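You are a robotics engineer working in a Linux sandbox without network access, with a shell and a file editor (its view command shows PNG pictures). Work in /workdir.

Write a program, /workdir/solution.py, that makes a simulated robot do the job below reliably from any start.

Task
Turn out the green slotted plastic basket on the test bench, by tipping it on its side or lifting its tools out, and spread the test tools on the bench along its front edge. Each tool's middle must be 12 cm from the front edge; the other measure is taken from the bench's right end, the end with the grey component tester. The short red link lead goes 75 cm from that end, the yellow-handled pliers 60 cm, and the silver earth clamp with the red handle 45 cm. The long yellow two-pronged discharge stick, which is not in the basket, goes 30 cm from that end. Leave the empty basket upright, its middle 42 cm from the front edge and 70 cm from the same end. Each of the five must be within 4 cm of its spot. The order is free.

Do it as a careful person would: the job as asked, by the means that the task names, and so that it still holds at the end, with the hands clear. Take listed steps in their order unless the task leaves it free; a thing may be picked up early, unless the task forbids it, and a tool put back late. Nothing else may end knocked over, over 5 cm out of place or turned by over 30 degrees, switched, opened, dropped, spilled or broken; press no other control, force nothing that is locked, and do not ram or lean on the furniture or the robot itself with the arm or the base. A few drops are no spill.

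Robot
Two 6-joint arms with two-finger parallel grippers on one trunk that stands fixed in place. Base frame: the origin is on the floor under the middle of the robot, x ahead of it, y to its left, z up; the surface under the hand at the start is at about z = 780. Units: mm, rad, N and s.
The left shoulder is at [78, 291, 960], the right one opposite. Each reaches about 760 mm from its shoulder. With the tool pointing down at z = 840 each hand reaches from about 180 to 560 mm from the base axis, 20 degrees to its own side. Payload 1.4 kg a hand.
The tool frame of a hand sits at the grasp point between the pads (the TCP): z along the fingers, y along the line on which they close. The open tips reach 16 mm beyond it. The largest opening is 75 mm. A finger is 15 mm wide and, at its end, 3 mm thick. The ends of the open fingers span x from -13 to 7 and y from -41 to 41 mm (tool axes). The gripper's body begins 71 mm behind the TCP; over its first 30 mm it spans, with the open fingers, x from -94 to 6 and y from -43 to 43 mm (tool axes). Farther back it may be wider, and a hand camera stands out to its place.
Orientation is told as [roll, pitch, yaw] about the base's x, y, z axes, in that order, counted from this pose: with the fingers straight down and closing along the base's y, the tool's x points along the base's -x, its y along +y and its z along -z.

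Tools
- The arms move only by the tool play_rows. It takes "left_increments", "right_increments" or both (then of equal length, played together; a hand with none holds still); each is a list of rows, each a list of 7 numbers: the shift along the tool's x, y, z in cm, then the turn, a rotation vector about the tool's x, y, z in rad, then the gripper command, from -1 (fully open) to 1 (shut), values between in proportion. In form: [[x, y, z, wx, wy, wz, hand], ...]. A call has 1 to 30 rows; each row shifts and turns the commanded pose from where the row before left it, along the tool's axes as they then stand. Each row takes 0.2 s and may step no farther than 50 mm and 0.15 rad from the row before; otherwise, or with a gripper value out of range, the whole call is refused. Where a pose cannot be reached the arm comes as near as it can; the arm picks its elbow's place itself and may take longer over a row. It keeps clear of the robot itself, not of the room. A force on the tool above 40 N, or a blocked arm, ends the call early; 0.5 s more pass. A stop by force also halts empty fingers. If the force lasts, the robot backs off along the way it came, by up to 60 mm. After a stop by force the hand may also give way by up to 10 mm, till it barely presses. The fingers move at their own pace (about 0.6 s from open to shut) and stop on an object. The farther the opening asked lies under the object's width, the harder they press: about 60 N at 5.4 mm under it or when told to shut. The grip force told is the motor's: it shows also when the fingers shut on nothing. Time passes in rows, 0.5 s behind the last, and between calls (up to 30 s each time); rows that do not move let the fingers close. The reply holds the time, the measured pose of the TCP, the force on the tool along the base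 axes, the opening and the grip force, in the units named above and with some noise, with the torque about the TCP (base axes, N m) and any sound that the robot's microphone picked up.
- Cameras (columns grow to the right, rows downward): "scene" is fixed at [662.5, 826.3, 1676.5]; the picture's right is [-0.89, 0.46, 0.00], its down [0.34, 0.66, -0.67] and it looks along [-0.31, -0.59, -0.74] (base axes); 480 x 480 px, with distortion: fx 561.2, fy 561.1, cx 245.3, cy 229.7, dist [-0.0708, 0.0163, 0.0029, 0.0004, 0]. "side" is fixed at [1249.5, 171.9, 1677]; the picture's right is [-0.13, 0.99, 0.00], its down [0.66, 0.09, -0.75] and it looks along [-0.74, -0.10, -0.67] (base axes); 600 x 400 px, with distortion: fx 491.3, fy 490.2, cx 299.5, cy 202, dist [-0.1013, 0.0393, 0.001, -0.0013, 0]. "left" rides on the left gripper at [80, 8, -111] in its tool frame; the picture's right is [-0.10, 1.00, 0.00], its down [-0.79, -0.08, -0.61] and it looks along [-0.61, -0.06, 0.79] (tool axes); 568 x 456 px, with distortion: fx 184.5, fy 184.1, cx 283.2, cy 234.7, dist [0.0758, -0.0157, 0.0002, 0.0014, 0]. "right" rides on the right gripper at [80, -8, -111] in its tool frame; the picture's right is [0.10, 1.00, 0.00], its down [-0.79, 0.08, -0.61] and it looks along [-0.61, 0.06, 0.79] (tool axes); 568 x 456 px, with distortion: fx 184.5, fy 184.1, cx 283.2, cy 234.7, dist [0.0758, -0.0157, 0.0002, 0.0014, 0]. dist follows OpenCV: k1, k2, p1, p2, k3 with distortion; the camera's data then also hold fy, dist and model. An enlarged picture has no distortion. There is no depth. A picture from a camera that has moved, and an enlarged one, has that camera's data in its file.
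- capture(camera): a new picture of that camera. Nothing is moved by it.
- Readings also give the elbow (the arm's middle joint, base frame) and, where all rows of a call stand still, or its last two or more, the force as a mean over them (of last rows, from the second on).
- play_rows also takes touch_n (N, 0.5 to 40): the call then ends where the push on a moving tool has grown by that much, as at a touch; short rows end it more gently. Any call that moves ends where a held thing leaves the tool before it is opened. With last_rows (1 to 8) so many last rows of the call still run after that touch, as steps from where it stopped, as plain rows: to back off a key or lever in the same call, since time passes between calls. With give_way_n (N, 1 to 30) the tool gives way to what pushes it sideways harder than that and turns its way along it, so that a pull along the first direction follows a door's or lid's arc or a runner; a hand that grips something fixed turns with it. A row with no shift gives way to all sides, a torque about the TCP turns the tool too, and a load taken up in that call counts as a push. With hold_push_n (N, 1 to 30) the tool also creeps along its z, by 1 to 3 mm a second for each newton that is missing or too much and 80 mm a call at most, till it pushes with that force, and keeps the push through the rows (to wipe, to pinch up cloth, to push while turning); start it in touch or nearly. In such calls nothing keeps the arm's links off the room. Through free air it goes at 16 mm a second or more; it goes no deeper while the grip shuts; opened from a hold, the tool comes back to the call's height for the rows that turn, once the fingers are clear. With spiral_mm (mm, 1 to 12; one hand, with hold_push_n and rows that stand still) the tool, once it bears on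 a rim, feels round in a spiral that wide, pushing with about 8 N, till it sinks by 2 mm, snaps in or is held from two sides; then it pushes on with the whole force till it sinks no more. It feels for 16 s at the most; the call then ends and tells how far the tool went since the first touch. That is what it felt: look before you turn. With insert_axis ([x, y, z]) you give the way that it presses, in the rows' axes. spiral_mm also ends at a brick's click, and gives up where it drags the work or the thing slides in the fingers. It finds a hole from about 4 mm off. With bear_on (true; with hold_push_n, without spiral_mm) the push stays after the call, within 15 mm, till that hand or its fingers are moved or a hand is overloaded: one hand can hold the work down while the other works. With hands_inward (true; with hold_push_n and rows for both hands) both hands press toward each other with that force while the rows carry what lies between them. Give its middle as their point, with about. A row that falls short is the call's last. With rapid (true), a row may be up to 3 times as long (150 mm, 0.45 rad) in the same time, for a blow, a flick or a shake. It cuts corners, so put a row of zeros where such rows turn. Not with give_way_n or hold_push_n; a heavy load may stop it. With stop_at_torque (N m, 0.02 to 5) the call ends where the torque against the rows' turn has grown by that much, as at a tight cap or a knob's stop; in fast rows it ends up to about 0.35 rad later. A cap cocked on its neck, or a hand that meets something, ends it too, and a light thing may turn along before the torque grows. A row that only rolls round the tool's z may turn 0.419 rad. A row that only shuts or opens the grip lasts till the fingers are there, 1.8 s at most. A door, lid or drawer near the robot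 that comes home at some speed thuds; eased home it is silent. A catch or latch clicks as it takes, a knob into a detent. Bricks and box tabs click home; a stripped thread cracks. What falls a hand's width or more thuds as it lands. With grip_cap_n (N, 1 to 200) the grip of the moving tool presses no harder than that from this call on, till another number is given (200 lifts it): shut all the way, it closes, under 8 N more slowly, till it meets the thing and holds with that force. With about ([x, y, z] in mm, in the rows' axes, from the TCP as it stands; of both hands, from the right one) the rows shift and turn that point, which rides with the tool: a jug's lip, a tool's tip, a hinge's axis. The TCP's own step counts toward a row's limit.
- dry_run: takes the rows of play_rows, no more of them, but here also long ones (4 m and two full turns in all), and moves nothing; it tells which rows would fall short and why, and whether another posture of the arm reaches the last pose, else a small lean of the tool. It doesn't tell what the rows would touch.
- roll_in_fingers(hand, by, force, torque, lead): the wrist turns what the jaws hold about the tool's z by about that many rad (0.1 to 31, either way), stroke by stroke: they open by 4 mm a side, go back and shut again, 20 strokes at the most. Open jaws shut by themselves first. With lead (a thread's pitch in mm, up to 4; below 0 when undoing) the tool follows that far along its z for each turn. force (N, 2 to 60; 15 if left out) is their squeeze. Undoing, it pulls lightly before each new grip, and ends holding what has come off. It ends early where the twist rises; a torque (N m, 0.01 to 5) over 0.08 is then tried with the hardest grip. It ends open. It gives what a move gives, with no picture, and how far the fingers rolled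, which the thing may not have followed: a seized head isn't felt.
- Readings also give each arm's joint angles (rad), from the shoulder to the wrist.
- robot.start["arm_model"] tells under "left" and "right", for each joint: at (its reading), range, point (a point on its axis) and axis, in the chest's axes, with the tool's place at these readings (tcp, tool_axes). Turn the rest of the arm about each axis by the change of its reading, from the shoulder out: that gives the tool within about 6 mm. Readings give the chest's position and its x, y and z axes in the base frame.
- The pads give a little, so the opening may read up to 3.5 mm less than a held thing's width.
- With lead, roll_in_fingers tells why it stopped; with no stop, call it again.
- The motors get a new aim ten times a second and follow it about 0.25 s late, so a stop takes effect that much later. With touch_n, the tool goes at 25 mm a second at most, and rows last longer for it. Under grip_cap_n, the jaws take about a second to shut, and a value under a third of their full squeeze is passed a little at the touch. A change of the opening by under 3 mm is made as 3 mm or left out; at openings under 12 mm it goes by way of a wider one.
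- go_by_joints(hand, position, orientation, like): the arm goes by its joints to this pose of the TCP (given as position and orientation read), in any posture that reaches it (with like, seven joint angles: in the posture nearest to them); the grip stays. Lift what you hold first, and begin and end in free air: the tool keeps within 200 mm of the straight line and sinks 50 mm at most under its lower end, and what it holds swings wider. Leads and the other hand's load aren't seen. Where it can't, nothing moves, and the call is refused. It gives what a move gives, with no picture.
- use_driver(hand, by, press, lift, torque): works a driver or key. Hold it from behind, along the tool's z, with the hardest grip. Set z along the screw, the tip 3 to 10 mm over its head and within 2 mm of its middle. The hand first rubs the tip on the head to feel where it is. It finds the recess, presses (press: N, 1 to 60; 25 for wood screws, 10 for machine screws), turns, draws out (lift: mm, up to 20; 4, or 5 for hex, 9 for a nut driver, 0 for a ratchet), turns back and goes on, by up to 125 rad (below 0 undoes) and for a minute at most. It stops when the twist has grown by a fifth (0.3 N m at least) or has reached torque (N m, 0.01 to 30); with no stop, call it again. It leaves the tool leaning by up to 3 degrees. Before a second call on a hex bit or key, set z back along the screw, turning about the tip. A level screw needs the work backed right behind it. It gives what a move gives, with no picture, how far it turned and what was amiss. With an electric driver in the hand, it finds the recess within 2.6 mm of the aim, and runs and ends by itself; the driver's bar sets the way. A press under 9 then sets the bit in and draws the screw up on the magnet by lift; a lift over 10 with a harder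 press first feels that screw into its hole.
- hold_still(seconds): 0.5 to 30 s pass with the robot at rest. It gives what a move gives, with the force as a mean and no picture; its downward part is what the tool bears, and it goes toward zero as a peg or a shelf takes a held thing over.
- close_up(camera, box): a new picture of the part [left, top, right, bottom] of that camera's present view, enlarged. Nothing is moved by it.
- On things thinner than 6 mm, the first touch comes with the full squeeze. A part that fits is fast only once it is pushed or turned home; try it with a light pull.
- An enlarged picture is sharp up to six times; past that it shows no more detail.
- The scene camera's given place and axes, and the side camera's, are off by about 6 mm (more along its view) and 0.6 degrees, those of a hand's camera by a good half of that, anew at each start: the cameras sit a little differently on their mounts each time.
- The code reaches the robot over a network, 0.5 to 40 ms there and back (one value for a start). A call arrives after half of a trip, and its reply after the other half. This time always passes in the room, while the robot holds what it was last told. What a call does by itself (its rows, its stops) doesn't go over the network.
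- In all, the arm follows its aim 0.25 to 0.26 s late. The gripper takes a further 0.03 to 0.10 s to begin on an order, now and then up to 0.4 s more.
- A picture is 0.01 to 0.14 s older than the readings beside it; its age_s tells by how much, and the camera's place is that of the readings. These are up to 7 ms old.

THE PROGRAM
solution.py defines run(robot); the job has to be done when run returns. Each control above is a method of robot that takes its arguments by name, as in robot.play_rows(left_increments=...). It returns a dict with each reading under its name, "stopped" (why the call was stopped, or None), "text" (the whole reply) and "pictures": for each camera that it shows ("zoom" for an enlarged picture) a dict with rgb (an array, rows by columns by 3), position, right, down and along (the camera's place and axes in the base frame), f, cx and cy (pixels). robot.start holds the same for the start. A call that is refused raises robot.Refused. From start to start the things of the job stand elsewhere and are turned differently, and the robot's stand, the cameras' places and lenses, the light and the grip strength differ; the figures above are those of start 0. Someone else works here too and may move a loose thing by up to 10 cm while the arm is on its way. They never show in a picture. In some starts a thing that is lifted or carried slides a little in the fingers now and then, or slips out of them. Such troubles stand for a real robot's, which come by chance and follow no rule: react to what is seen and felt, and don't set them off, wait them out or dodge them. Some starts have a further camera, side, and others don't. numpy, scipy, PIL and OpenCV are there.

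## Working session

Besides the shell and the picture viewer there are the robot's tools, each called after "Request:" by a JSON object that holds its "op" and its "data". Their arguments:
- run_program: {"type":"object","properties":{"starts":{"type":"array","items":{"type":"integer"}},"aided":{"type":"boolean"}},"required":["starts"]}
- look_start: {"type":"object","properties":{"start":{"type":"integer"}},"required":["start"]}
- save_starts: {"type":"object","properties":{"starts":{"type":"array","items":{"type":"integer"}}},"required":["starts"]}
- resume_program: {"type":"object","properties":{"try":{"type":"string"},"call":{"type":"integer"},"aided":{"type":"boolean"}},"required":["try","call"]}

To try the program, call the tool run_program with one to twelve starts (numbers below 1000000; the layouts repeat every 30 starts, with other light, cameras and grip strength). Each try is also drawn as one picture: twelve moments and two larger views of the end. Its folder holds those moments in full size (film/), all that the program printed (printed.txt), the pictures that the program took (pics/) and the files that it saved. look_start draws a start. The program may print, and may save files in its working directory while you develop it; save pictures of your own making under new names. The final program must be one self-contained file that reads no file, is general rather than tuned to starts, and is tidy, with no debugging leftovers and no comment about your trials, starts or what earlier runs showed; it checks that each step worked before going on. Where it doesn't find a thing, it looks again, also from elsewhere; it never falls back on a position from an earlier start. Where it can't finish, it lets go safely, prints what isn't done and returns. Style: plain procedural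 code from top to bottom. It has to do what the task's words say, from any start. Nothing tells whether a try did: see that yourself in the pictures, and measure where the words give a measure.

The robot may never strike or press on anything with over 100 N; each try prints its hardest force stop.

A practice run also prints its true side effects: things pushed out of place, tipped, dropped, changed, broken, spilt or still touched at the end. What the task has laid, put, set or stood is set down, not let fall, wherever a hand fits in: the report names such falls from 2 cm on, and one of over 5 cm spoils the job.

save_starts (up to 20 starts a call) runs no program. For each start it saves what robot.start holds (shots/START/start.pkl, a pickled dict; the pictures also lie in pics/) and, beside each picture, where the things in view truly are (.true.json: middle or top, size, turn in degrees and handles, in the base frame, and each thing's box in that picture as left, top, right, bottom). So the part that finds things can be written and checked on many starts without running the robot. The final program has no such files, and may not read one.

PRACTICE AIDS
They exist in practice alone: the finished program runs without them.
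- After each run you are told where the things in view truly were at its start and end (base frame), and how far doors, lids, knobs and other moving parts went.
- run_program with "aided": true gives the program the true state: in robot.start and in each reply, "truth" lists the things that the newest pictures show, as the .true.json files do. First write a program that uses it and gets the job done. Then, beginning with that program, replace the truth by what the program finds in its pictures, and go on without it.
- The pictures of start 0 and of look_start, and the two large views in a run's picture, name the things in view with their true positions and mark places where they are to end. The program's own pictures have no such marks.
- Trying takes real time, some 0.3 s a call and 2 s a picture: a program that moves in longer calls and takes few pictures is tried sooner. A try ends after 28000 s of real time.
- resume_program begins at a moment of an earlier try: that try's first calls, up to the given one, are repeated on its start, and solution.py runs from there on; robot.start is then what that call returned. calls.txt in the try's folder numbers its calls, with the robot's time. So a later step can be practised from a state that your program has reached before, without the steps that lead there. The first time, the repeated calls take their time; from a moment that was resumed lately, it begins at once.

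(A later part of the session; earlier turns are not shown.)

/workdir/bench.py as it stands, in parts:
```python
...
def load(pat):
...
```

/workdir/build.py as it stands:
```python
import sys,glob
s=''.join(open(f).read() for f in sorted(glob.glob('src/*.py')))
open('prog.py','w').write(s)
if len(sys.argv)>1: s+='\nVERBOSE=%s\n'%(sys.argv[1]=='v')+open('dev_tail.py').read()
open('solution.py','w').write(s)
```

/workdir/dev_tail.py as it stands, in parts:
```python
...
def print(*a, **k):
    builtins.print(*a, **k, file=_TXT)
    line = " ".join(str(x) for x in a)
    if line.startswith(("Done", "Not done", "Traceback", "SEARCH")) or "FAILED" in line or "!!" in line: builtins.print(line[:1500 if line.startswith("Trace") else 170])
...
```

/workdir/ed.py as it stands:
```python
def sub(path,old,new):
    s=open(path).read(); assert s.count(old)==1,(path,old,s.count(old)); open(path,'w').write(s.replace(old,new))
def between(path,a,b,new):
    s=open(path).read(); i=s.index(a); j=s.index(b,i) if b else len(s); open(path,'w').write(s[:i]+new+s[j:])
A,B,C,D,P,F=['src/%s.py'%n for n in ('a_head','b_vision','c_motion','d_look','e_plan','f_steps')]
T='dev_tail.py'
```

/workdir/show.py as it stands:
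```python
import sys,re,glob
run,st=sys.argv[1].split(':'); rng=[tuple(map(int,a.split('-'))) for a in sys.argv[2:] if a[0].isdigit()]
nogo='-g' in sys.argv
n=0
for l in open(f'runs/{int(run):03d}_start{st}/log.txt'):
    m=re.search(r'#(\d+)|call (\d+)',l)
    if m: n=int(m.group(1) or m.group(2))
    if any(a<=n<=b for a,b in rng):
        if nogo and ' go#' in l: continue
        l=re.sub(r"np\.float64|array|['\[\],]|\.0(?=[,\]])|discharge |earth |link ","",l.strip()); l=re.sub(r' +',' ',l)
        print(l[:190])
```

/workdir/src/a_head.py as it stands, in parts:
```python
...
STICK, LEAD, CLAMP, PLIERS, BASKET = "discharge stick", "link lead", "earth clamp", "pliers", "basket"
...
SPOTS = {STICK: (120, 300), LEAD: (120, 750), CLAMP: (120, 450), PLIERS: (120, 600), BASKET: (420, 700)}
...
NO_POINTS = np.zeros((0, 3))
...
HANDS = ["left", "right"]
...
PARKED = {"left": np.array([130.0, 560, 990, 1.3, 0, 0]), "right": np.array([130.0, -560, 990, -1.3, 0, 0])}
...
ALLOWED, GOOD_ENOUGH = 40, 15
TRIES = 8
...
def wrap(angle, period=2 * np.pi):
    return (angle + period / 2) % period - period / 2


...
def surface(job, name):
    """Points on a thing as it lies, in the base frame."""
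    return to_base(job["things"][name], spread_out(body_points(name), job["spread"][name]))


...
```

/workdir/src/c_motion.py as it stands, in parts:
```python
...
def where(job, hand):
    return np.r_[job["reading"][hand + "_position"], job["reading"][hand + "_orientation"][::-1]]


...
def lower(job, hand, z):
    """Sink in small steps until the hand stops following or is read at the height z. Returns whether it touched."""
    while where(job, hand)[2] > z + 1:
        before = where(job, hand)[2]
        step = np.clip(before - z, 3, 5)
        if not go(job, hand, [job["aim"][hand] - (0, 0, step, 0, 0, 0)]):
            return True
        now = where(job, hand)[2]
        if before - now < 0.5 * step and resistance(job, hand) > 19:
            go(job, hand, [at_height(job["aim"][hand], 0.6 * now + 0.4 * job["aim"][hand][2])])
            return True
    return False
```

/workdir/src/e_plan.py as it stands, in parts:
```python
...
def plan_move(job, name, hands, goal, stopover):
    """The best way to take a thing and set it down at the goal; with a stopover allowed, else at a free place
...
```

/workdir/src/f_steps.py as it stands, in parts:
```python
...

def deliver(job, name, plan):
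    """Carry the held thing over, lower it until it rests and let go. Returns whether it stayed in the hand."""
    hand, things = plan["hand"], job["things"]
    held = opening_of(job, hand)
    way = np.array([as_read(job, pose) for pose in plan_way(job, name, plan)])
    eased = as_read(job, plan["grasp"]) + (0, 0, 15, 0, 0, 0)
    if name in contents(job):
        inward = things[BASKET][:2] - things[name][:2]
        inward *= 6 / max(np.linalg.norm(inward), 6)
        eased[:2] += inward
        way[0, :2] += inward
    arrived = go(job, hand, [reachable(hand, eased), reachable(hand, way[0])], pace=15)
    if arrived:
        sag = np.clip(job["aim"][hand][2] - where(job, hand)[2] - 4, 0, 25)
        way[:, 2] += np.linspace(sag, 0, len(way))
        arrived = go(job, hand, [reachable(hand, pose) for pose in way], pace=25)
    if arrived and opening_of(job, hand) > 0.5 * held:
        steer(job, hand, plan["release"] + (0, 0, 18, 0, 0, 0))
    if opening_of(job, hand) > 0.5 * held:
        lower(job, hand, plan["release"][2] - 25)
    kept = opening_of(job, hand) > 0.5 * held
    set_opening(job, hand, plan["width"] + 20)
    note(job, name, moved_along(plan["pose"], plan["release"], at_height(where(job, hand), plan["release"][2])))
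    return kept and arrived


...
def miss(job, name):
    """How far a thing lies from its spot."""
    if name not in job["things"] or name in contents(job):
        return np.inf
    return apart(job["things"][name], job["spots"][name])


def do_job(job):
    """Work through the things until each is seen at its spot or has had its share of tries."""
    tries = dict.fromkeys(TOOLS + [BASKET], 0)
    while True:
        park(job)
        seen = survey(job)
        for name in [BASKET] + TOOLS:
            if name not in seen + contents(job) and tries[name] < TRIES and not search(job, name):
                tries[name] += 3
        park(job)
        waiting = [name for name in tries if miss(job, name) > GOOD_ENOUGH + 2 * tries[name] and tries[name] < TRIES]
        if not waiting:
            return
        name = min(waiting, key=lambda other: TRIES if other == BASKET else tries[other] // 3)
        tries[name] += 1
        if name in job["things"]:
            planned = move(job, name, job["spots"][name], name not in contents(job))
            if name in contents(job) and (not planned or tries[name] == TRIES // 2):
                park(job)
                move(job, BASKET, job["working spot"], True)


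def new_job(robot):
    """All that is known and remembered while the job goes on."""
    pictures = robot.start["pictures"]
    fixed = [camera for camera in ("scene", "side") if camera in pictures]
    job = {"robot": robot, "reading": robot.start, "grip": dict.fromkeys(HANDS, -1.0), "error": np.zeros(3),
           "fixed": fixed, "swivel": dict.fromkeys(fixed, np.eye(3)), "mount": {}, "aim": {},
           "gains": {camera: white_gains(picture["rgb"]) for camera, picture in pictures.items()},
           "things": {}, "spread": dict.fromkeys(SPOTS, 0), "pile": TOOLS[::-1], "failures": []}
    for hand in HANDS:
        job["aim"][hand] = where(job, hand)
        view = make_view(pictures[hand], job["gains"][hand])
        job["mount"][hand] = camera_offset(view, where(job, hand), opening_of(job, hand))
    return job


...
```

```bash
cd /workdir && cat > e3.py <<'EOF'
from ed import *
sub(C,'''    while where(job, hand)[2] > z + 1:
        before = where(job, hand)[2]
''','''    for _ in range(60):
        before = where(job, hand)[2]
        if before < z + 1:
            break
''')
EOF
python3 e3.py; python3 build.py v; cat > t21.py <<'EOF'
from logview import *
import glob,json,os,time
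P=lambda p:"(%.0f %.0f %.0f|%.0f %.0f %.0f)"%(*p[:3],*np.degrees(wrap(p[3:])))
rng=np.random.default_rng(0)
for d in sorted(glob.glob('shots/*'),key=lambda s:int(s.split('/')[1])):
    T={}
    for f in glob.glob(d+'/**/*.true.json',recursive=True):
        j=json.load(open(f))
        for t in (j if isinstance(j,list) else j.get('things',[])): T[t['name']]=t
    strip=T['test bench front strip']; top=strip.get('top') or strip.get('centre'); fe,re_=top[0]-130,top[1]-560
    pose=lambda n,z:np.r_[T[n]['centre'][:2],z,np.radians(T[n]['yaw']),0,0]
    job=dict(things={BASKET:pose('mesh basket',780),STICK:pose(STICK,792)},spread=dict.fromkeys(SPOTS,0),failures=[],aim=PARKED,clutter=NO_POINTS,
      spots={n:np.array([fe+a,re_+b],float) for n,(a,b) in SPOTS.items()},rim=np.array([(fe-10,re_+a,730) for a in range(0,1200,8)]+[(fe+b,re_-10,730) for b in range(0,600,8)],float))
    s0=job['things'][STICK].copy(); out=[]
    for k in range(6):
        a=k*np.pi/3; s=s0+(90*np.cos(a),90*np.sin(a),0,0,0,0); job['things'][STICK]=s
        if cKDTree(surface(job,BASKET)[:,:2]).query(surface(job,STICK)[:,:2])[0].min()<15: out.append('-'); continue
        r=plan_move(job,STICK,HANDS,job['spots'][STICK],True)
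        out.append('NONE '+P(s) if r is None else '%s%d:%.0f'%(r['hand'][0],r['way'][2][0],r['total']))
    print(d,'front',fe,'basket',job['things'][BASKET][:2],'stick',P(s0),out,flush=True)
EOF
python3 t21.py
```

```text
shots/0 front 200.0 basket [500. 118.] stick (466 -221 792|-94 0 0) ['r-10:2', 'r-10:2', 'r-10:3', 'r-10:2', 'r-10:2', 'r-10:2']
shots/1 front 250.0 basket [550. 265.] stick (509 39 792|175 0 0) ['l-10:6', 'l15:10', 'l15:6', 'r-10:2', 'r-10:2', 'r-10:4']
shots/2 front 200.0 basket [500. 220.] stick (479 12 792|-60 0 0) ['l-60:10', '-', '-', 'r-10:2', 'r-10:2', 'r-10:3']
shots/3 front 150.0 basket [481. 150.] stick (417 -87 792|-102 0 0) ['r15:4', '-', '-', 'r-10:3', 'r-10:3', 'r-10:3']
shots/4 front 200.0 basket [500. 224.] stick (496 -85 792|-73 0 0) ['r-10:9', 'r-10:6', 'r-10:2', 'r-10:2', 'r-10:2', 'r-10:2']
shots/5 front 150.0 basket [450. 128.] stick (417 -213 792|-93 0 0) ['r-10:3', 'r-10:3', 'r-10:3', 'r-10:3', 'r-10:3', 'r-10:3']
shots/6 front 250.0 basket [550. 232.] stick (554 -193 792|-78 0 0) ['r45:24', 'r-10:8', 'r-10:2', 'r-10:2', 'r-10:2', 'r-10:4']
shots/7 front 200.0 basket [500. 221.] stick (440 -83 792|-146 0 0) ['r15:3', 'r15:3', 'r-10:2', 'r-10:2', 'r-10:2', 'r-10:2']
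shots/8 front 200.0 basket [462. 200.] stick (485 43 792|-1 0 0) ['l-10:7', '-', '-', 'r-10:2', 'r-10:2', 'r-10:5']
shots/9 front 200.0 basket [500. 219.] stick (445 -107 792|-138 0 0) ['r15:3', 'r15:3', 'r-10:2', 'r-10:2', 'r-10:2', 'r-10:2']
shots/10 front 250.0 basket [521. 150.] stick (535 -131 792|-73 0 0) ['r-60:17', '-', '-', 'r-10:2', 'r-10:2', 'r-10:3']
shots/11 front 200.0 basket [500. 278.] stick (659 251 792|53 0 0) ['l-85:28', 'l-85:29', '-', '-', 'l-35:8', 'l-35:24']
shots/12 front 150.0 basket [450. 278.] stick (415 -78 792|-96 0 0) ['r15:4', 'r-10:4', 'r-10:3', 'r-10:3', 'r-10:3', 'r-10:3']
shots/13 front 150.0 basket [450.  84.] stick (393 -237 792|-116 0 0) ['r-10:3', 'r-10:3', 'r-10:3', 'r-10:3', 'r-10:3', 'r-10:3']
shots/14 front 200.0 basket [543. 150.] stick (591 -184 792|-91 0 0) ['NONE (681 -184 792|-91 0 0)', 'r-10:14', 'r-10:2', 'r-10:2', 'r-10:2', 'r-10:13']
shots/15 front 200.0 basket [552. 150.] stick (503 -48 792|162 0 0) ['r15:9', '-', 'r15:7', 'r-10:2', 'r-10:2', 'r15:3']
shots/16 front 150.0 basket [413. 100.] stick (607 9 792|24 0 0) ['r-35:14', 'l-85:21', '-', '-', 'r-10:6', 'r-35:9']
shots/17 front 150.0 basket [450. 270.] stick (445 38 792|-82 0 0) ['l-35:8', '-', '-', 'r-10:3', 'r-10:3', 'r-10:3']
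shots/18 front 200.0 basket [500. 233.] stick (468 3 792|-85 0 0) ['r15:6', '-', '-', 'r-10:3', 'r-10:3', 'r-10:2']
shots/19 front 200.0 basket [481. 150.] stick (459 -129 792|-113 0 0) ['r15:3', '-', '-', 'r-10:2', 'r-10:2', 'r-10:2']
```

Request:
{"op": "run_program", "data": {"starts": [16,8,9,10,12,13], "aided": true}}

```text
start 16: the program ran to its end; ended at 388 s after 210 calls; force stops 0; side effects: none; picture: runs/012_start16/film.png
truly, at the start (base frame, mm): link lead middle [416.0, 101.0, 814.0], turned -2.0 degrees; test bench front strip top [280.0, 10.0, 780.0], turned -90.0 degrees; pliers middle [425.0, 99.0, 791.0], turned -90.0 degrees; earth clamp middle [373.0, 100.0, 794.0], turned -90.0 degrees; discharge stick middle [607.0, 9.0, 792.0], turned 24.0 degrees; mesh basket middle [413.0, 100.0, 810.0], turned -90.0 degrees; test bench top [570.0, -50.0, 780.0], turned -90.0 degrees; earth clamp jaw middle [373.0, 100.0, 809.0], turned to -0.0 degrees (shut 0.0, open 17.0); fuse middle [503.0, -120.0, 787.0], turned -80.0 degrees; fuse middle [498.0, -200.0, 787.0], turned -98.0 degrees; transistor module middle [583.0, -140.0, 794.0], turned -90.0 degrees; relay middle [513.0, -300.0, 791.0], turned -90.0 degrees; bridge rectifier middle [573.0, -240.0, 790.0], turned -80.0 degrees
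truly, at the end (base frame, mm): link lead middle [265.0, 197.0, 788.0], turned -137.0 degrees; test bench front strip top [280.0, 10.0, 780.0], turned -90.0 degrees; pliers middle [265.0, 48.0, 788.0], turned -112.0 degrees; earth clamp middle [261.0, -89.0, 791.0], turned -2.0 degrees; discharge stick middle [277.0, -247.0, 792.0], turned 179.0 degrees; mesh basket middle [574.0, 147.0, 810.0], turned -77.0 degrees; test bench top [570.0, -50.0, 780.0], turned -90.0 degrees; terminal block middle [240.0, 600.0, 792.0], turned -65.0 degrees; test probe middle [255.0, 774.0, 787.0], turned -85.0 degrees; test probe middle [315.0, 774.0, 787.0], turned -85.0 degrees; scope probe middle [418.0, 694.0, 787.0], turned -82.0 degrees
truly, parts that move: earth clamp jaw turns from 0 (shut) to 17 (open) degrees: -0 at the start, -0 to -0 on the way, -0 at the end
Done: the discharge stick lies 10 mm from its spot.
Done: the link lead lies 6 mm from its spot.
Done: the earth clamp lies 7 mm from its spot.
Done: the pliers lies 8 mm from its spot.
Done: the basket lies 8 mm from its spot.

start 8: the program ran to its end; ended at 350 s after 205 calls; force stops 0; side effects: none; picture: runs/012_start8/film.png
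truly, at the start (base frame, mm): link lead middle [465.0, 201.0, 814.0], turned -2.0 degrees; test bench front strip top [330.0, 110.0, 780.0], turned -90.0 degrees; pliers middle [474.0, 199.0, 791.0], turned -90.0 degrees; earth clamp middle [422.0, 200.0, 794.0], turned -90.0 degrees; discharge stick middle [485.0, 43.0, 792.0], turned -1.0 degrees; mesh basket middle [462.0, 200.0, 810.0], turned -90.0 degrees; test bench top [620.0, 50.0, 780.0], turned -90.0 degrees; earth clamp jaw middle [422.0, 200.0, 809.0], turned to -0.0 degrees (shut 0.0, open 17.0); fuse middle [552.0, -20.0, 787.0], turned -80.0 degrees; fuse middle [547.0, -100.0, 787.0], turned -98.0 degrees; relay middle [562.0, -200.0, 791.0], turned -90.0 degrees; transistor module middle [632.0, -40.0, 794.0], turned -90.0 degrees; bridge rectifier middle [622.0, -140.0, 790.0], turned -80.0 degrees
truly, at the end (base frame, mm): link lead middle [327.0, 314.0, 788.0], turned 48.0 degrees; test bench front strip top [330.0, 110.0, 780.0], turned -90.0 degrees; pliers middle [330.0, 152.0, 788.0], turned 18.0 degrees; earth clamp middle [326.0, 7.0, 791.0], turned -178.0 degrees; discharge stick middle [331.0, -139.0, 792.0], turned 2.0 degrees; mesh basket middle [624.0, 268.0, 810.0], turned -88.0 degrees; test bench top [620.0, 50.0, 780.0], turned -90.0 degrees; terminal block middle [290.0, 700.0, 792.0], turned -65.0 degrees; test probe middle [305.0, 874.0, 787.0], turned -85.0 degrees; test probe middle [365.0, 874.0, 787.0], turned -85.0 degrees
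truly, parts that move: earth clamp jaw turns from 0 (shut) to 17 (open) degrees: -0 at the start, -0 to -0 on the way, -0 at the end
Done: the discharge stick lies 6 mm from its spot.
Done: the link lead lies 8 mm from its spot.
Done: the earth clamp lies 4 mm from its spot.
Done: the pliers lies 9 mm from its spot.
Done: the basket lies 9 mm from its spot.

start 9: the program ran to its end; ended at 273 s after 173 calls; force stops 0; side effects: none; picture: runs/012_start9/film.png
truly, at the start (base frame, mm): link lead middle [503.0, 220.0, 814.0], turned -2.0 degrees; test bench front strip top [330.0, 10.0, 780.0], turned -90.0 degrees; pliers middle [512.0, 218.0, 791.0], turned -90.0 degrees; earth clamp middle [460.0, 219.0, 794.0], turned -90.0 degrees; discharge stick middle [445.0, -107.0, 792.0], turned -138.0 degrees; mesh basket middle [500.0, 219.0, 810.0], turned -90.0 degrees; test bench top [620.0, -50.0, 780.0], turned -90.0 degrees; earth clamp jaw middle [460.0, 219.0, 809.0], turned to -0.0 degrees (shut 0.0, open 17.0); fuse middle [585.0, -81.0, 787.0], turned -98.0 degrees; fuse middle [590.0, -1.0, 787.0], turned -80.0 degrees; relay middle [600.0, -181.0, 791.0], turned -90.0 degrees; terminal block middle [290.0, 600.0, 792.0], turned -65.0 degrees; bridge rectifier middle [660.0, -121.0, 790.0], turned -80.0 degrees; transistor module middle [670.0, -21.0, 794.0], turned -90.0 degrees
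truly, at the end (base frame, mm): link lead middle [317.0, 215.0, 788.0], turned -2.0 degrees; test bench front strip top [330.0, 10.0, 780.0], turned -90.0 degrees; pliers middle [320.0, 67.0, 788.0], turned 172.0 degrees; earth clamp middle [322.0, -88.0, 791.0], turned 178.0 degrees; discharge stick middle [316.0, -235.0, 792.0], turned -178.0 degrees; mesh basket middle [625.0, 165.0, 810.0], turned -92.0 degrees; test bench top [620.0, -50.0, 780.0], turned -90.0 degrees; terminal block middle [290.0, 600.0, 792.0], turned -65.0 degrees; test probe middle [305.0, 774.0, 787.0], turned -85.0 degrees; test probe middle [365.0, 774.0, 787.0], turned -85.0 degrees; scope probe middle [468.0, 694.0, 787.0], turned -82.0 degrees
truly, parts that move: earth clamp jaw turns from 0 (shut) to 17 (open) degrees: -0 at the start, -0 to -0 on the way, -0 at the end
Done: the discharge stick lies 7 mm from its spot.
Done: the link lead lies 5 mm from its spot.
Done: the earth clamp lies 5 mm from its spot.
Done: the pliers lies 6 mm from its spot.
Done: the basket lies 5 mm from its spot.

start 10: the program ran to its end; ended at 290 s after 176 calls; force stops 0; side effects: none; picture: runs/012_start10/film.png
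truly, at the start (base frame, mm): link lead middle [524.0, 151.0, 814.0], turned -2.0 degrees; test bench front strip top [380.0, 60.0, 780.0], turned -90.0 degrees; pliers middle [533.0, 149.0, 791.0], turned -90.0 degrees; earth clamp middle [481.0, 150.0, 794.0], turned -90.0 degrees; discharge stick middle [535.0, -131.0, 792.0], turned -73.0 degrees; mesh basket middle [521.0, 150.0, 810.0], turned -90.0 degrees; test bench top [670.0, 0.0, 780.0], turned -90.0 degrees; earth clamp jaw middle [481.0, 150.0, 809.0], turned to -0.0 degrees (shut 0.0, open 17.0); fuse middle [611.0, -70.0, 787.0], turned -80.0 degrees; fuse middle [606.0, -150.0, 787.0], turned -98.0 degrees
truly, at the end (base frame, mm): link lead middle [374.0, 247.0, 788.0], turned 18.0 degrees; test bench front strip top [380.0, 60.0, 780.0], turned -90.0 degrees; pliers middle [384.0, 100.0, 788.0], turned 83.0 degrees; earth clamp middle [389.0, -48.0, 791.0], turned -165.0 degrees; discharge stick middle [388.0, -205.0, 792.0], turned -2.0 degrees; mesh basket middle [671.0, 193.0, 810.0], turned -61.0 degrees; test bench top [670.0, 0.0, 780.0], turned -90.0 degrees; terminal block middle [340.0, 650.0, 792.0], turned -65.0 degrees; test probe middle [355.0, 824.0, 787.0], turned -85.0 degrees; test probe middle [415.0, 824.0, 787.0], turned -85.0 degrees
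truly, parts that move: earth clamp jaw turns from 0 (shut) to 17 (open) degrees: -0 at the start, -0 to -0 on the way, -0 at the end
Done: the discharge stick lies 9 mm from its spot.
Done: the link lead lies 2 mm from its spot.
Done: the earth clamp lies 2 mm from its spot.
Done: the pliers lies 12 mm from its spot.
Done: the basket lies 4 mm from its spot.

start 12: the program ran to its end; ended at 282 s after 173 calls; force stops 0; side effects: none; picture: runs/012_start12/film.png
truly, at the start (base frame, mm): link lead middle [453.0, 279.0, 814.0], turned -2.0 degrees; test bench front strip top [280.0, 60.0, 780.0], turned -90.0 degrees; pliers middle [462.0, 277.0, 791.0], turned -90.0 degrees; earth clamp middle [410.0, 278.0, 794.0], turned -90.0 degrees; discharge stick middle [415.0, -78.0, 792.0], turned -96.0 degrees; mesh basket middle [450.0, 278.0, 810.0], turned -90.0 degrees; test bench top [570.0, 0.0, 780.0], turned -90.0 degrees; earth clamp jaw middle [410.0, 278.0, 809.0], turned to -0.0 degrees (shut 0.0, open 17.0); fuse middle [535.0, -22.0, 787.0], turned -98.0 degrees; relay middle [550.0, -122.0, 791.0], turned -90.0 degrees; fuse middle [540.0, 58.0, 787.0], turned -80.0 degrees; bridge rectifier middle [610.0, -62.0, 790.0], turned -80.0 degrees; transistor module middle [620.0, 38.0, 794.0], turned -90.0 degrees; terminal block middle [240.0, 650.0, 792.0], turned -65.0 degrees
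truly, at the end (base frame, mm): link lead middle [274.0, 253.0, 788.0], turned -121.0 degrees; test bench front strip top [280.0, 60.0, 780.0], turned -90.0 degrees; pliers middle [275.0, 108.0, 788.0], turned 159.0 degrees; earth clamp middle [275.0, -45.0, 791.0], turned -180.0 degrees; discharge stick middle [271.0, -207.0, 792.0], turned -178.0 degrees; mesh basket middle [578.0, 210.0, 810.0], turned -89.0 degrees; test bench top [570.0, 0.0, 780.0], turned -90.0 degrees; terminal block middle [240.0, 650.0, 792.0], turned -65.0 degrees; test probe middle [255.0, 824.0, 787.0], turned -85.0 degrees; test probe middle [315.0, 824.0, 787.0], turned -85.0 degrees; scope probe middle [418.0, 744.0, 787.0], turned -82.0 degrees
truly, parts that move: earth clamp jaw turns from 0 (shut) to 17 (open) degrees: -0 at the start, -0 to -0 on the way, -0 at the end
Done: the discharge stick lies 12 mm from its spot.
Done: the link lead lies 5 mm from its spot.
Done: the earth clamp lies 2 mm from its spot.
Done: the pliers lies 6 mm from its spot.
Done: the basket lies 13 mm from its spot.

start 13: the program ran to its end; ended at 343 s after 199 calls; force stops 0; side effects: none; picture: runs/012_start13/film.png
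truly, at the start (base frame, mm): link lead middle [453.0, 85.0, 814.0], turned -2.0 degrees; test bench front strip top [280.0, 10.0, 780.0], turned -90.0 degrees; pliers middle [462.0, 83.0, 791.0], turned -90.0 degrees; earth clamp middle [410.0, 84.0, 794.0], turned -90.0 degrees; discharge stick middle [393.0, -237.0, 792.0], turned -116.0 degrees; mesh basket middle [450.0, 84.0, 810.0], turned -90.0 degrees; test bench top [570.0, -50.0, 780.0], turned -90.0 degrees; earth clamp jaw middle [410.0, 84.0, 809.0], turned to -0.0 degrees (shut 0.0, open 17.0); fuse middle [540.0, -136.0, 787.0], turned -80.0 degrees; fuse middle [535.0, -216.0, 787.0], turned -98.0 degrees; relay middle [550.0, -316.0, 791.0], turned -90.0 degrees; transistor module middle [620.0, -156.0, 794.0], turned -90.0 degrees
truly, at the end (base frame, mm): link lead middle [262.0, 194.0, 788.0], turned -136.0 degrees; test bench front strip top [280.0, 10.0, 780.0], turned -90.0 degrees; pliers middle [261.0, 48.0, 788.0], turned -158.0 degrees; earth clamp middle [262.0, -94.0, 791.0], turned 14.0 degrees; discharge stick middle [265.0, -259.0, 792.0], turned -135.0 degrees; mesh basket middle [569.0, 150.0, 810.0], turned -77.0 degrees; test bench top [570.0, -50.0, 780.0], turned -90.0 degrees; terminal block middle [240.0, 600.0, 792.0], turned -65.0 degrees; test probe middle [255.0, 774.0, 787.0], turned -85.0 degrees; test probe middle [315.0, 774.0, 787.0], turned -85.0 degrees; scope probe middle [418.0, 694.0, 787.0], turned -82.0 degrees
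truly, parts that move: earth clamp jaw turns from 0 (shut) to 17 (open) degrees: -0 at the start, -0 to -0 on the way, -0 at the end
   !! call 30 stopped in row 7 (right hand): the held thing left the tool; the commanded pose is now the measured one ['stopped in row 7 (right hand): the held thing left
  deliver#31 discharge stick FAILED
Done: the discharge stick lies 4 mm from its spot.
Done: the link lead lies 3 mm from its spot.
Done: the earth clamp lies 9 mm from its spot.
Done: the pliers lies 8 mm from its spot.
Done: the basket lies 5 mm from its spot.
```

```bash
cd /workdir && python3 show.py 12:13 26-42; echo; python3 show.py 12:16 12-62
```

```text
go#26 right (399 -224 796 | 64 -0 -0) lag 3.2 2.8 14.4 F 1.6 1.1 9 open 61.0
go#27 right (399 -224 796 | 64 -0 -0) lag 3.4 2.3 6.2 F 1.9 1.2 2.7 open 61.0
lower#27 to 782 touched True (399 -224 796 | 64 -0 -0)
go#28 right (396 -224 795 | 64 0 0) lag 0.7 2.9 5.5 F -0.3 -0.3 3.8 open 23.2
take#28 stick OK opening 23.2 at (396 -224 795 | 64 0 0) wanted (398 -224 796 | 424 0 0)
way z 866 866 866 866 866 866 866 866 867 0.3s
go#29 right (394 -224 859 | 64 0 1) lag -3.6 0.2 -7. F -0.4 -0.2 -3.2 open 23.2
!! call 30 stopped in row 7 (right hand): the held thing left the tool; the commanded pose is now the measured one stopped in row 7 (right hand): the held thing left the tool; the commanded 
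go#30 right (318 -241 868 | 52 0 0) lag 0. 0. 0. F 1.7 -1 -0.1 open 0.0
go#31 right (318 -241 867 | 52 0 0) lag 0. -0.4 -0.1 F -0.3 -0.1 0.3 open 45.3
deliver#31 stick FAILED
go#32 right (316 -242 916 | 52 1 1) lag -2.3 -1.2 -3.5 F -2.9 -1.6 -2.8 open 45.3
go#33 right (129 -558 989 | -74 0 -0) lag -0.8 1.9 -1.1 F -0.8 4 -2.3 open 75.0
find#35 basket full ((446 79 780 | -90 0 0) (0. 0. 0.)) true (450 84 810 -90 0)
find#35 stick full ((377 -253 791 | 239 0 0) 0.75 0) true (377 -250 792 -121 180)
find#36 stick zoom ((378 -251 791 | 239 0 0) 0.93 0) true (377 -250 792 -121 180)
survey #36 t=68 basket stick clutter 598 {stick: 114 lead: 9999 clamp: 9999 pliers: 9999 basket: 135}
plan stick (right grasp (383 -243 796 | 419 0 0) open (61.0) cost 2.4 total 3.9 thing (264 -258 792 | 225 0 0) release (271 -251 797 | 405 0 0)) 2.1s
go#37 right (377 -250 924 | 59 -1 -0) lag -0.8 1.3 3.7 F -1.2 -1 0.5 open 75.0
find#38 stick near ((375 -244 791 | 239 0 0) 0.87 0) true (377 -250 792 -121 180)
plan stick (right grasp (380 -235 796 | 419 0 0) open (61.0) cost 1.7 total 3.2 thing (264 -258 792 | 225 0 0) release (271 -251 797 | 405 0 0)) 1.7s
go#39 right (381 -235 872 | 59 -1 -0) lag 1.4 0.4 3.7 F 0.9 -0.7 2.2 open 61.0
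go#40 right (380 -236 849 | 59 -0 0) lag 1.7 -0.5 4.3 F -2.2 -0.1 2.5 open 61.0
find#41 stick near ((378 -247 791 | 239 0 0) 0.88 0) true (377 -250 792 -121 180)
go#42 right (381 -237 834 | 59 1 1) lag -0.8 0.2 2. F -0.9 -0.8 0.7 open 61.0

find#12 basket full ((408 95 780 | -89 0 0) (0. 0. 0.)) true (413 100 810 -90 0)
find#12 stick full ((598 4 791 | 24 0 0) 0.78 0) true (607 9 792 24 0)
find#13 stick zoom ((596 2 791 | 24 0 0) 0.9 0) true (607 9 792 24 0)
survey #13 t=26 basket stick clutter 867 {stick: 414 lead: 9999 clamp: 9999 pliers: 9999 basket: 164}
plan stick (right grasp (561 -14 798 | 24 -26 0) open (61.0) cost 5.5 total 8.3 thing (268 -252 792 | 75 0 0) release (259 -289 799 | 75 -26 0)) 1.2s
go#14 right (542 -27 924 | 23 -30 3) lag -3.4 -1.5 4.4 F -2.2 -2 0 open 75.0
find#15 stick near ((616 21 791 | 26 0 0) 0.78 0) true (607 9 792 24 0)
plan stick (right grasp (580 4 798 | 26 -34 0) open (61.0) cost 6.8 total 9.8 thing (268 -252 792 | 75 0 0) release (258 -290 799 | 75 -34 0)) 0.6s
go#16 right (544 -13 863 | 25 -35 0) lag 0. 0.8 5.8 F 8 3.6 1.4 open 61.0
go#17 right (550 -11 837 | 26 -34 -0) lag -3.8 -1.6 1.9 F -8.4 -6 -0.5 open 61.0
find#18 stick near ((615 19 791 | 26 0 0) 0.7 0) true (607 9 792 24 0)
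go#19 right (561 -6 834 | 25 -35 0) lag -2.7 0.1 4.6 F -6.9 -3.1 0.3 open 61.0
go#20 right (564 -5 821 | 25 -34 0) lag -3.5 0.6 4. F -8.4 -5 -0.2 open 61.0
go#21 right (570 -4 822 | 26 -35 -0) lag -0. 1.4 5.6 F -2.2 0.2 -0.6 open 61.0
go#22 right (569 -4 807 | 26 -34 -0) lag -3.4 -0.6 2.6 F -8.1 -4.9 0.7 open 61.0
go#23 right (580 3 804 | 26 -35 0) lag -1.4 1.3 5. F -11.6 -7.1 1.1 open 61.0
go#24 right (581 3 804 | 26 -35 0) lag -0.4 1.3 9.9 F -8.7 -4.9 2.2 open 61.0
go#25 right (581 3 803 | 26 -35 0) lag -0.1 1.7 14.6 F -9.3 -5.5 2.8 open 61.0
go#26 right (581 4 803 | 26 -35 0) lag -0.1 2.3 19. F -3 -2.4 6.6 open 60.9
go#27 right (581 3 804 | 26 -35 0) lag 0.2 1.9 9. F 0.2 1.3 2.2 open 61.0
lower#27 to 784 touched True (581 3 804 | 26 -35 0)
go#28 right (582 3 804 | 26 -35 0) lag 0.3 1.7 8.6 F -4.3 -3.1 2.3 open 23.3
take#28 stick OK opening 23.3 at (582 3 804 | 26 -35 0) wanted (580 2 798 | 26 -34 0)
way z 848 848 848 848 848 848 848 848 848 848 848 848 848 848 848 838 838 828 828 828 828 828 828 828 829 0.7s
go#29 right (576 0 834 | 26 -33 0) lag -3.4 -1.5 -14.1 F -2.8 -1.5 -3.3 open 23.3
go#30 right (262 -294 827 | 75 -34 0) lag 3.2 -4. -1.9 F 4 -1.4 -1.7 open 23.0
go#31 right (256 -290 818 | 75 -34 -0) lag 0.7 -3.9 -1.1 F -0.1 0.4 0.8 open 23.0
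go#32 right (257 -290 814 | 75 -34 -1) lag 2. -3.9 -0. F 0.4 0.1 0.8 open 23.0
go#33 right (256 -290 808 | 75 -34 -0) lag 1.1 -3.9 -0.6 F -0.2 -0.8 -0.3 open 23.0
go#34 right (257 -289 805 | 75 -35 -1) lag 1.7 -3. 1.2 F -2 0.7 3.5 open 23.0
go#35 right (258 -288 805 | 75 -35 -1) lag 2.8 -1.5 5.7 F -0.5 -1.5 9.6 open 23.0
go#36 right (258 -288 804 | 75 -35 -1) lag 3.3 -1.6 9.8 F -5.3 -0.1 18.4 open 23.0
go#37 right (258 -288 805 | 75 -35 -1) lag 3.2 -1.4 4.9 F 1.6 -1.1 6.9 open 23.0
lower#37 to 774 touched True (258 -288 805 | 75 -35 -1)
go#38 right (257 -287 802 | 75 -35 -1) lag 1.9 -1. 2. F -0.2 -1.6 2.5 open 45.0
deliver#38 stick OK
go#39 right (246 -305 916 | 75 -35 0) lag -3.3 0.3 -4.2 F 1.6 0.2 -2.7 open 45.0
go#41 right (129 -560 990 | -74 -0 0) lag -1.3 0.1 -0.4 F -0.1 3.2 -2.1 open 75.0
find#43 basket full ((408 95 780 | -89 0 0) (0. 0. 0.)) true (413 100 810 -90 0)
find#43 stick full ((257 -270 791 | 74 0 0) 0.83 0) true (262 -261 792 73 0)
find#44 stick zoom ((258 -272 791 | 74 0 0) 0.93 0) true (262 -261 792 73 0)
survey #44 t=79 basket stick clutter 878 {stick: 23 lead: 9999 clamp: 9999 pliers: 9999 basket: 164}
plan stick (right grasp (255 -282 796 | 254 0 0) open (61.0) cost 2.4 total 3.3 thing (276 -252 792 | 180 0 0) release (286 -252 797 | 360 0 0)) 2.1s
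go#45 right (260 -270 920 | -106 0 -0) lag 2.1 2.5 0.4 F 4.4 -1.9 1.2 open 75.0
find#46 stick near ((260 -261 791 | 74 0 0) 0.83 0) true (262 -261 792 73 0)
plan stick (right grasp (257 -271 796 | 254 0 0) open (61.0) cost 1.8 total 2.7 thing (276 -252 792 | 180 0 0) release (286 -252 797 | 360 0 0)) 1.7s
go#47 right (260 -270 871 | -106 0 1) lag 2.4 0.7 2.7 F 0 0.2 1.8 open 61.0
go#48 right (257 -271 849 | -106 0 -0) lag 2.1 0.9 3.4 F -1.8 0.6 2 open 61.0
find#49 stick near ((259 -264 791 | 74 0 0) 0.81 0) true (262 -261 792 73 0)
go#50 right (256 -274 836 | -106 0 -0) lag 2.4 1. 2.9 F -0.1 1.6 1.5 open 61.0
go#51 right (255 -274 824 | -106 0 0) lag 1.2 0.6 2.4 F 1.3 -0.8 2.2 open 61.0
go#52 right (254 -274 820 | -106 -0 -1) lag -1.1 0.2 -0.2 F -2.7 1 0 open 61.0
go#53 right (260 -273 813 | -106 0 1) lag 2.4 0.8 2.9 F -0.5 -0.9 2.2 open 61.0
go#54 right (255 -275 800 | -106 0 0) lag 1.7 -0.1 2.6 F 0.2 1.5 3.4 open 61.0
go#55 right (256 -275 799 | -106 0 0) lag 2. 0.1 7.1 F -3.6 1.1 10.3 open 60.8
go#56 right (256 -274 798 | -106 0 0) lag 2. 0.5 11. F -6.4 -0.5 20.5 open 60.6
go#57 right (256 -274 799 | -106 0 0) lag 2.1 0.9 5.5 F -3.7 -2.2 9.7 open 60.8
lower#57 to 782 touched True (256 -274 799 | -106 0 0)
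go#58 right (259 -274 799 | -106 0 1) lag 5.5 0.6 5.3 F -2.5 -0.1 7.8 open 23.3
take#58 stick OK opening 23.3 at (259 -274 799 | -106 0 1) wanted (256 -274 796 | 254 0 0)
way z 886 886 886 886 886 886 886 886 886 886 886 886 886 886 886 886 886 886 886 886 886 886 886 886 886 886 886 886 886 886 876 877 0.7s
go#59 right (252 -275 884 | -106 0 -1) lag -3.5 -0.7 -2.2 F 2.4 0.8 -2.7 open 23.3
go#61 right (289 -245 875 | -1 -0 0) lag 1.1 -0.6 -1.7 F 0.6 -0.6 0.3 open 23.3
go#62 right (289 -243 818 | 0 -0 -0) lag 2.7 0.8 1.3 F -1.4 -1.1 1.4 open 23.3
```

View /workdir/runs/012_start16/film.png

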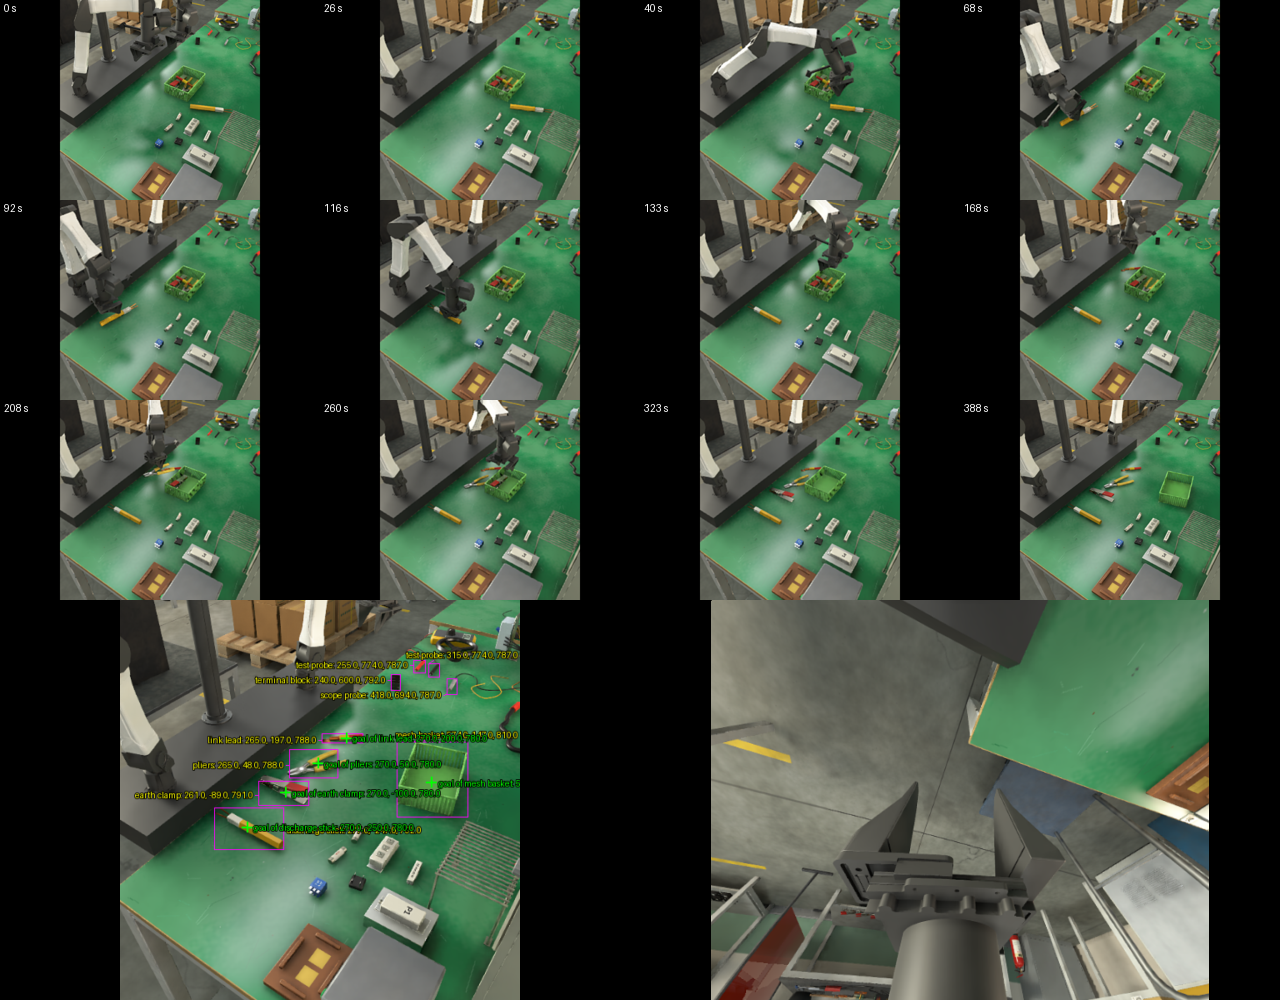

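```bash
cd /workdir && cat > e4.py <<'EOF'
from ed import *
sub(F,'''        deliver(job, name, plan)
    elif plan:''','''        job["slipped"][name] = not deliver(job, name, plan)
    elif plan:''')
sub(F,'''        waiting = [name for name in tries if miss(job, name) > GOOD_ENOUGH + 2 * tries[name] and tries[name] < TRIES]
''','''        waiting = [name for name in tries if tries[name] < TRIES
                   and (miss(job, name) > GOOD_ENOUGH + 2 * tries[name] or job["slipped"].get(name))]
''')
sub(F,'"failures": []}','"failures": [], "slipped": {}}')
sub(F,'"""Work through the things until each is seen at its spot or has had its share of tries."""','"""Work through the things until each is set down and seen at its spot, or has had its share of tries."""')
EOF
python3 e4.py; python3 build.py v; awk 'length>120{print FILENAME": "FNR}' src/*.py
```

```text
(no output)
```

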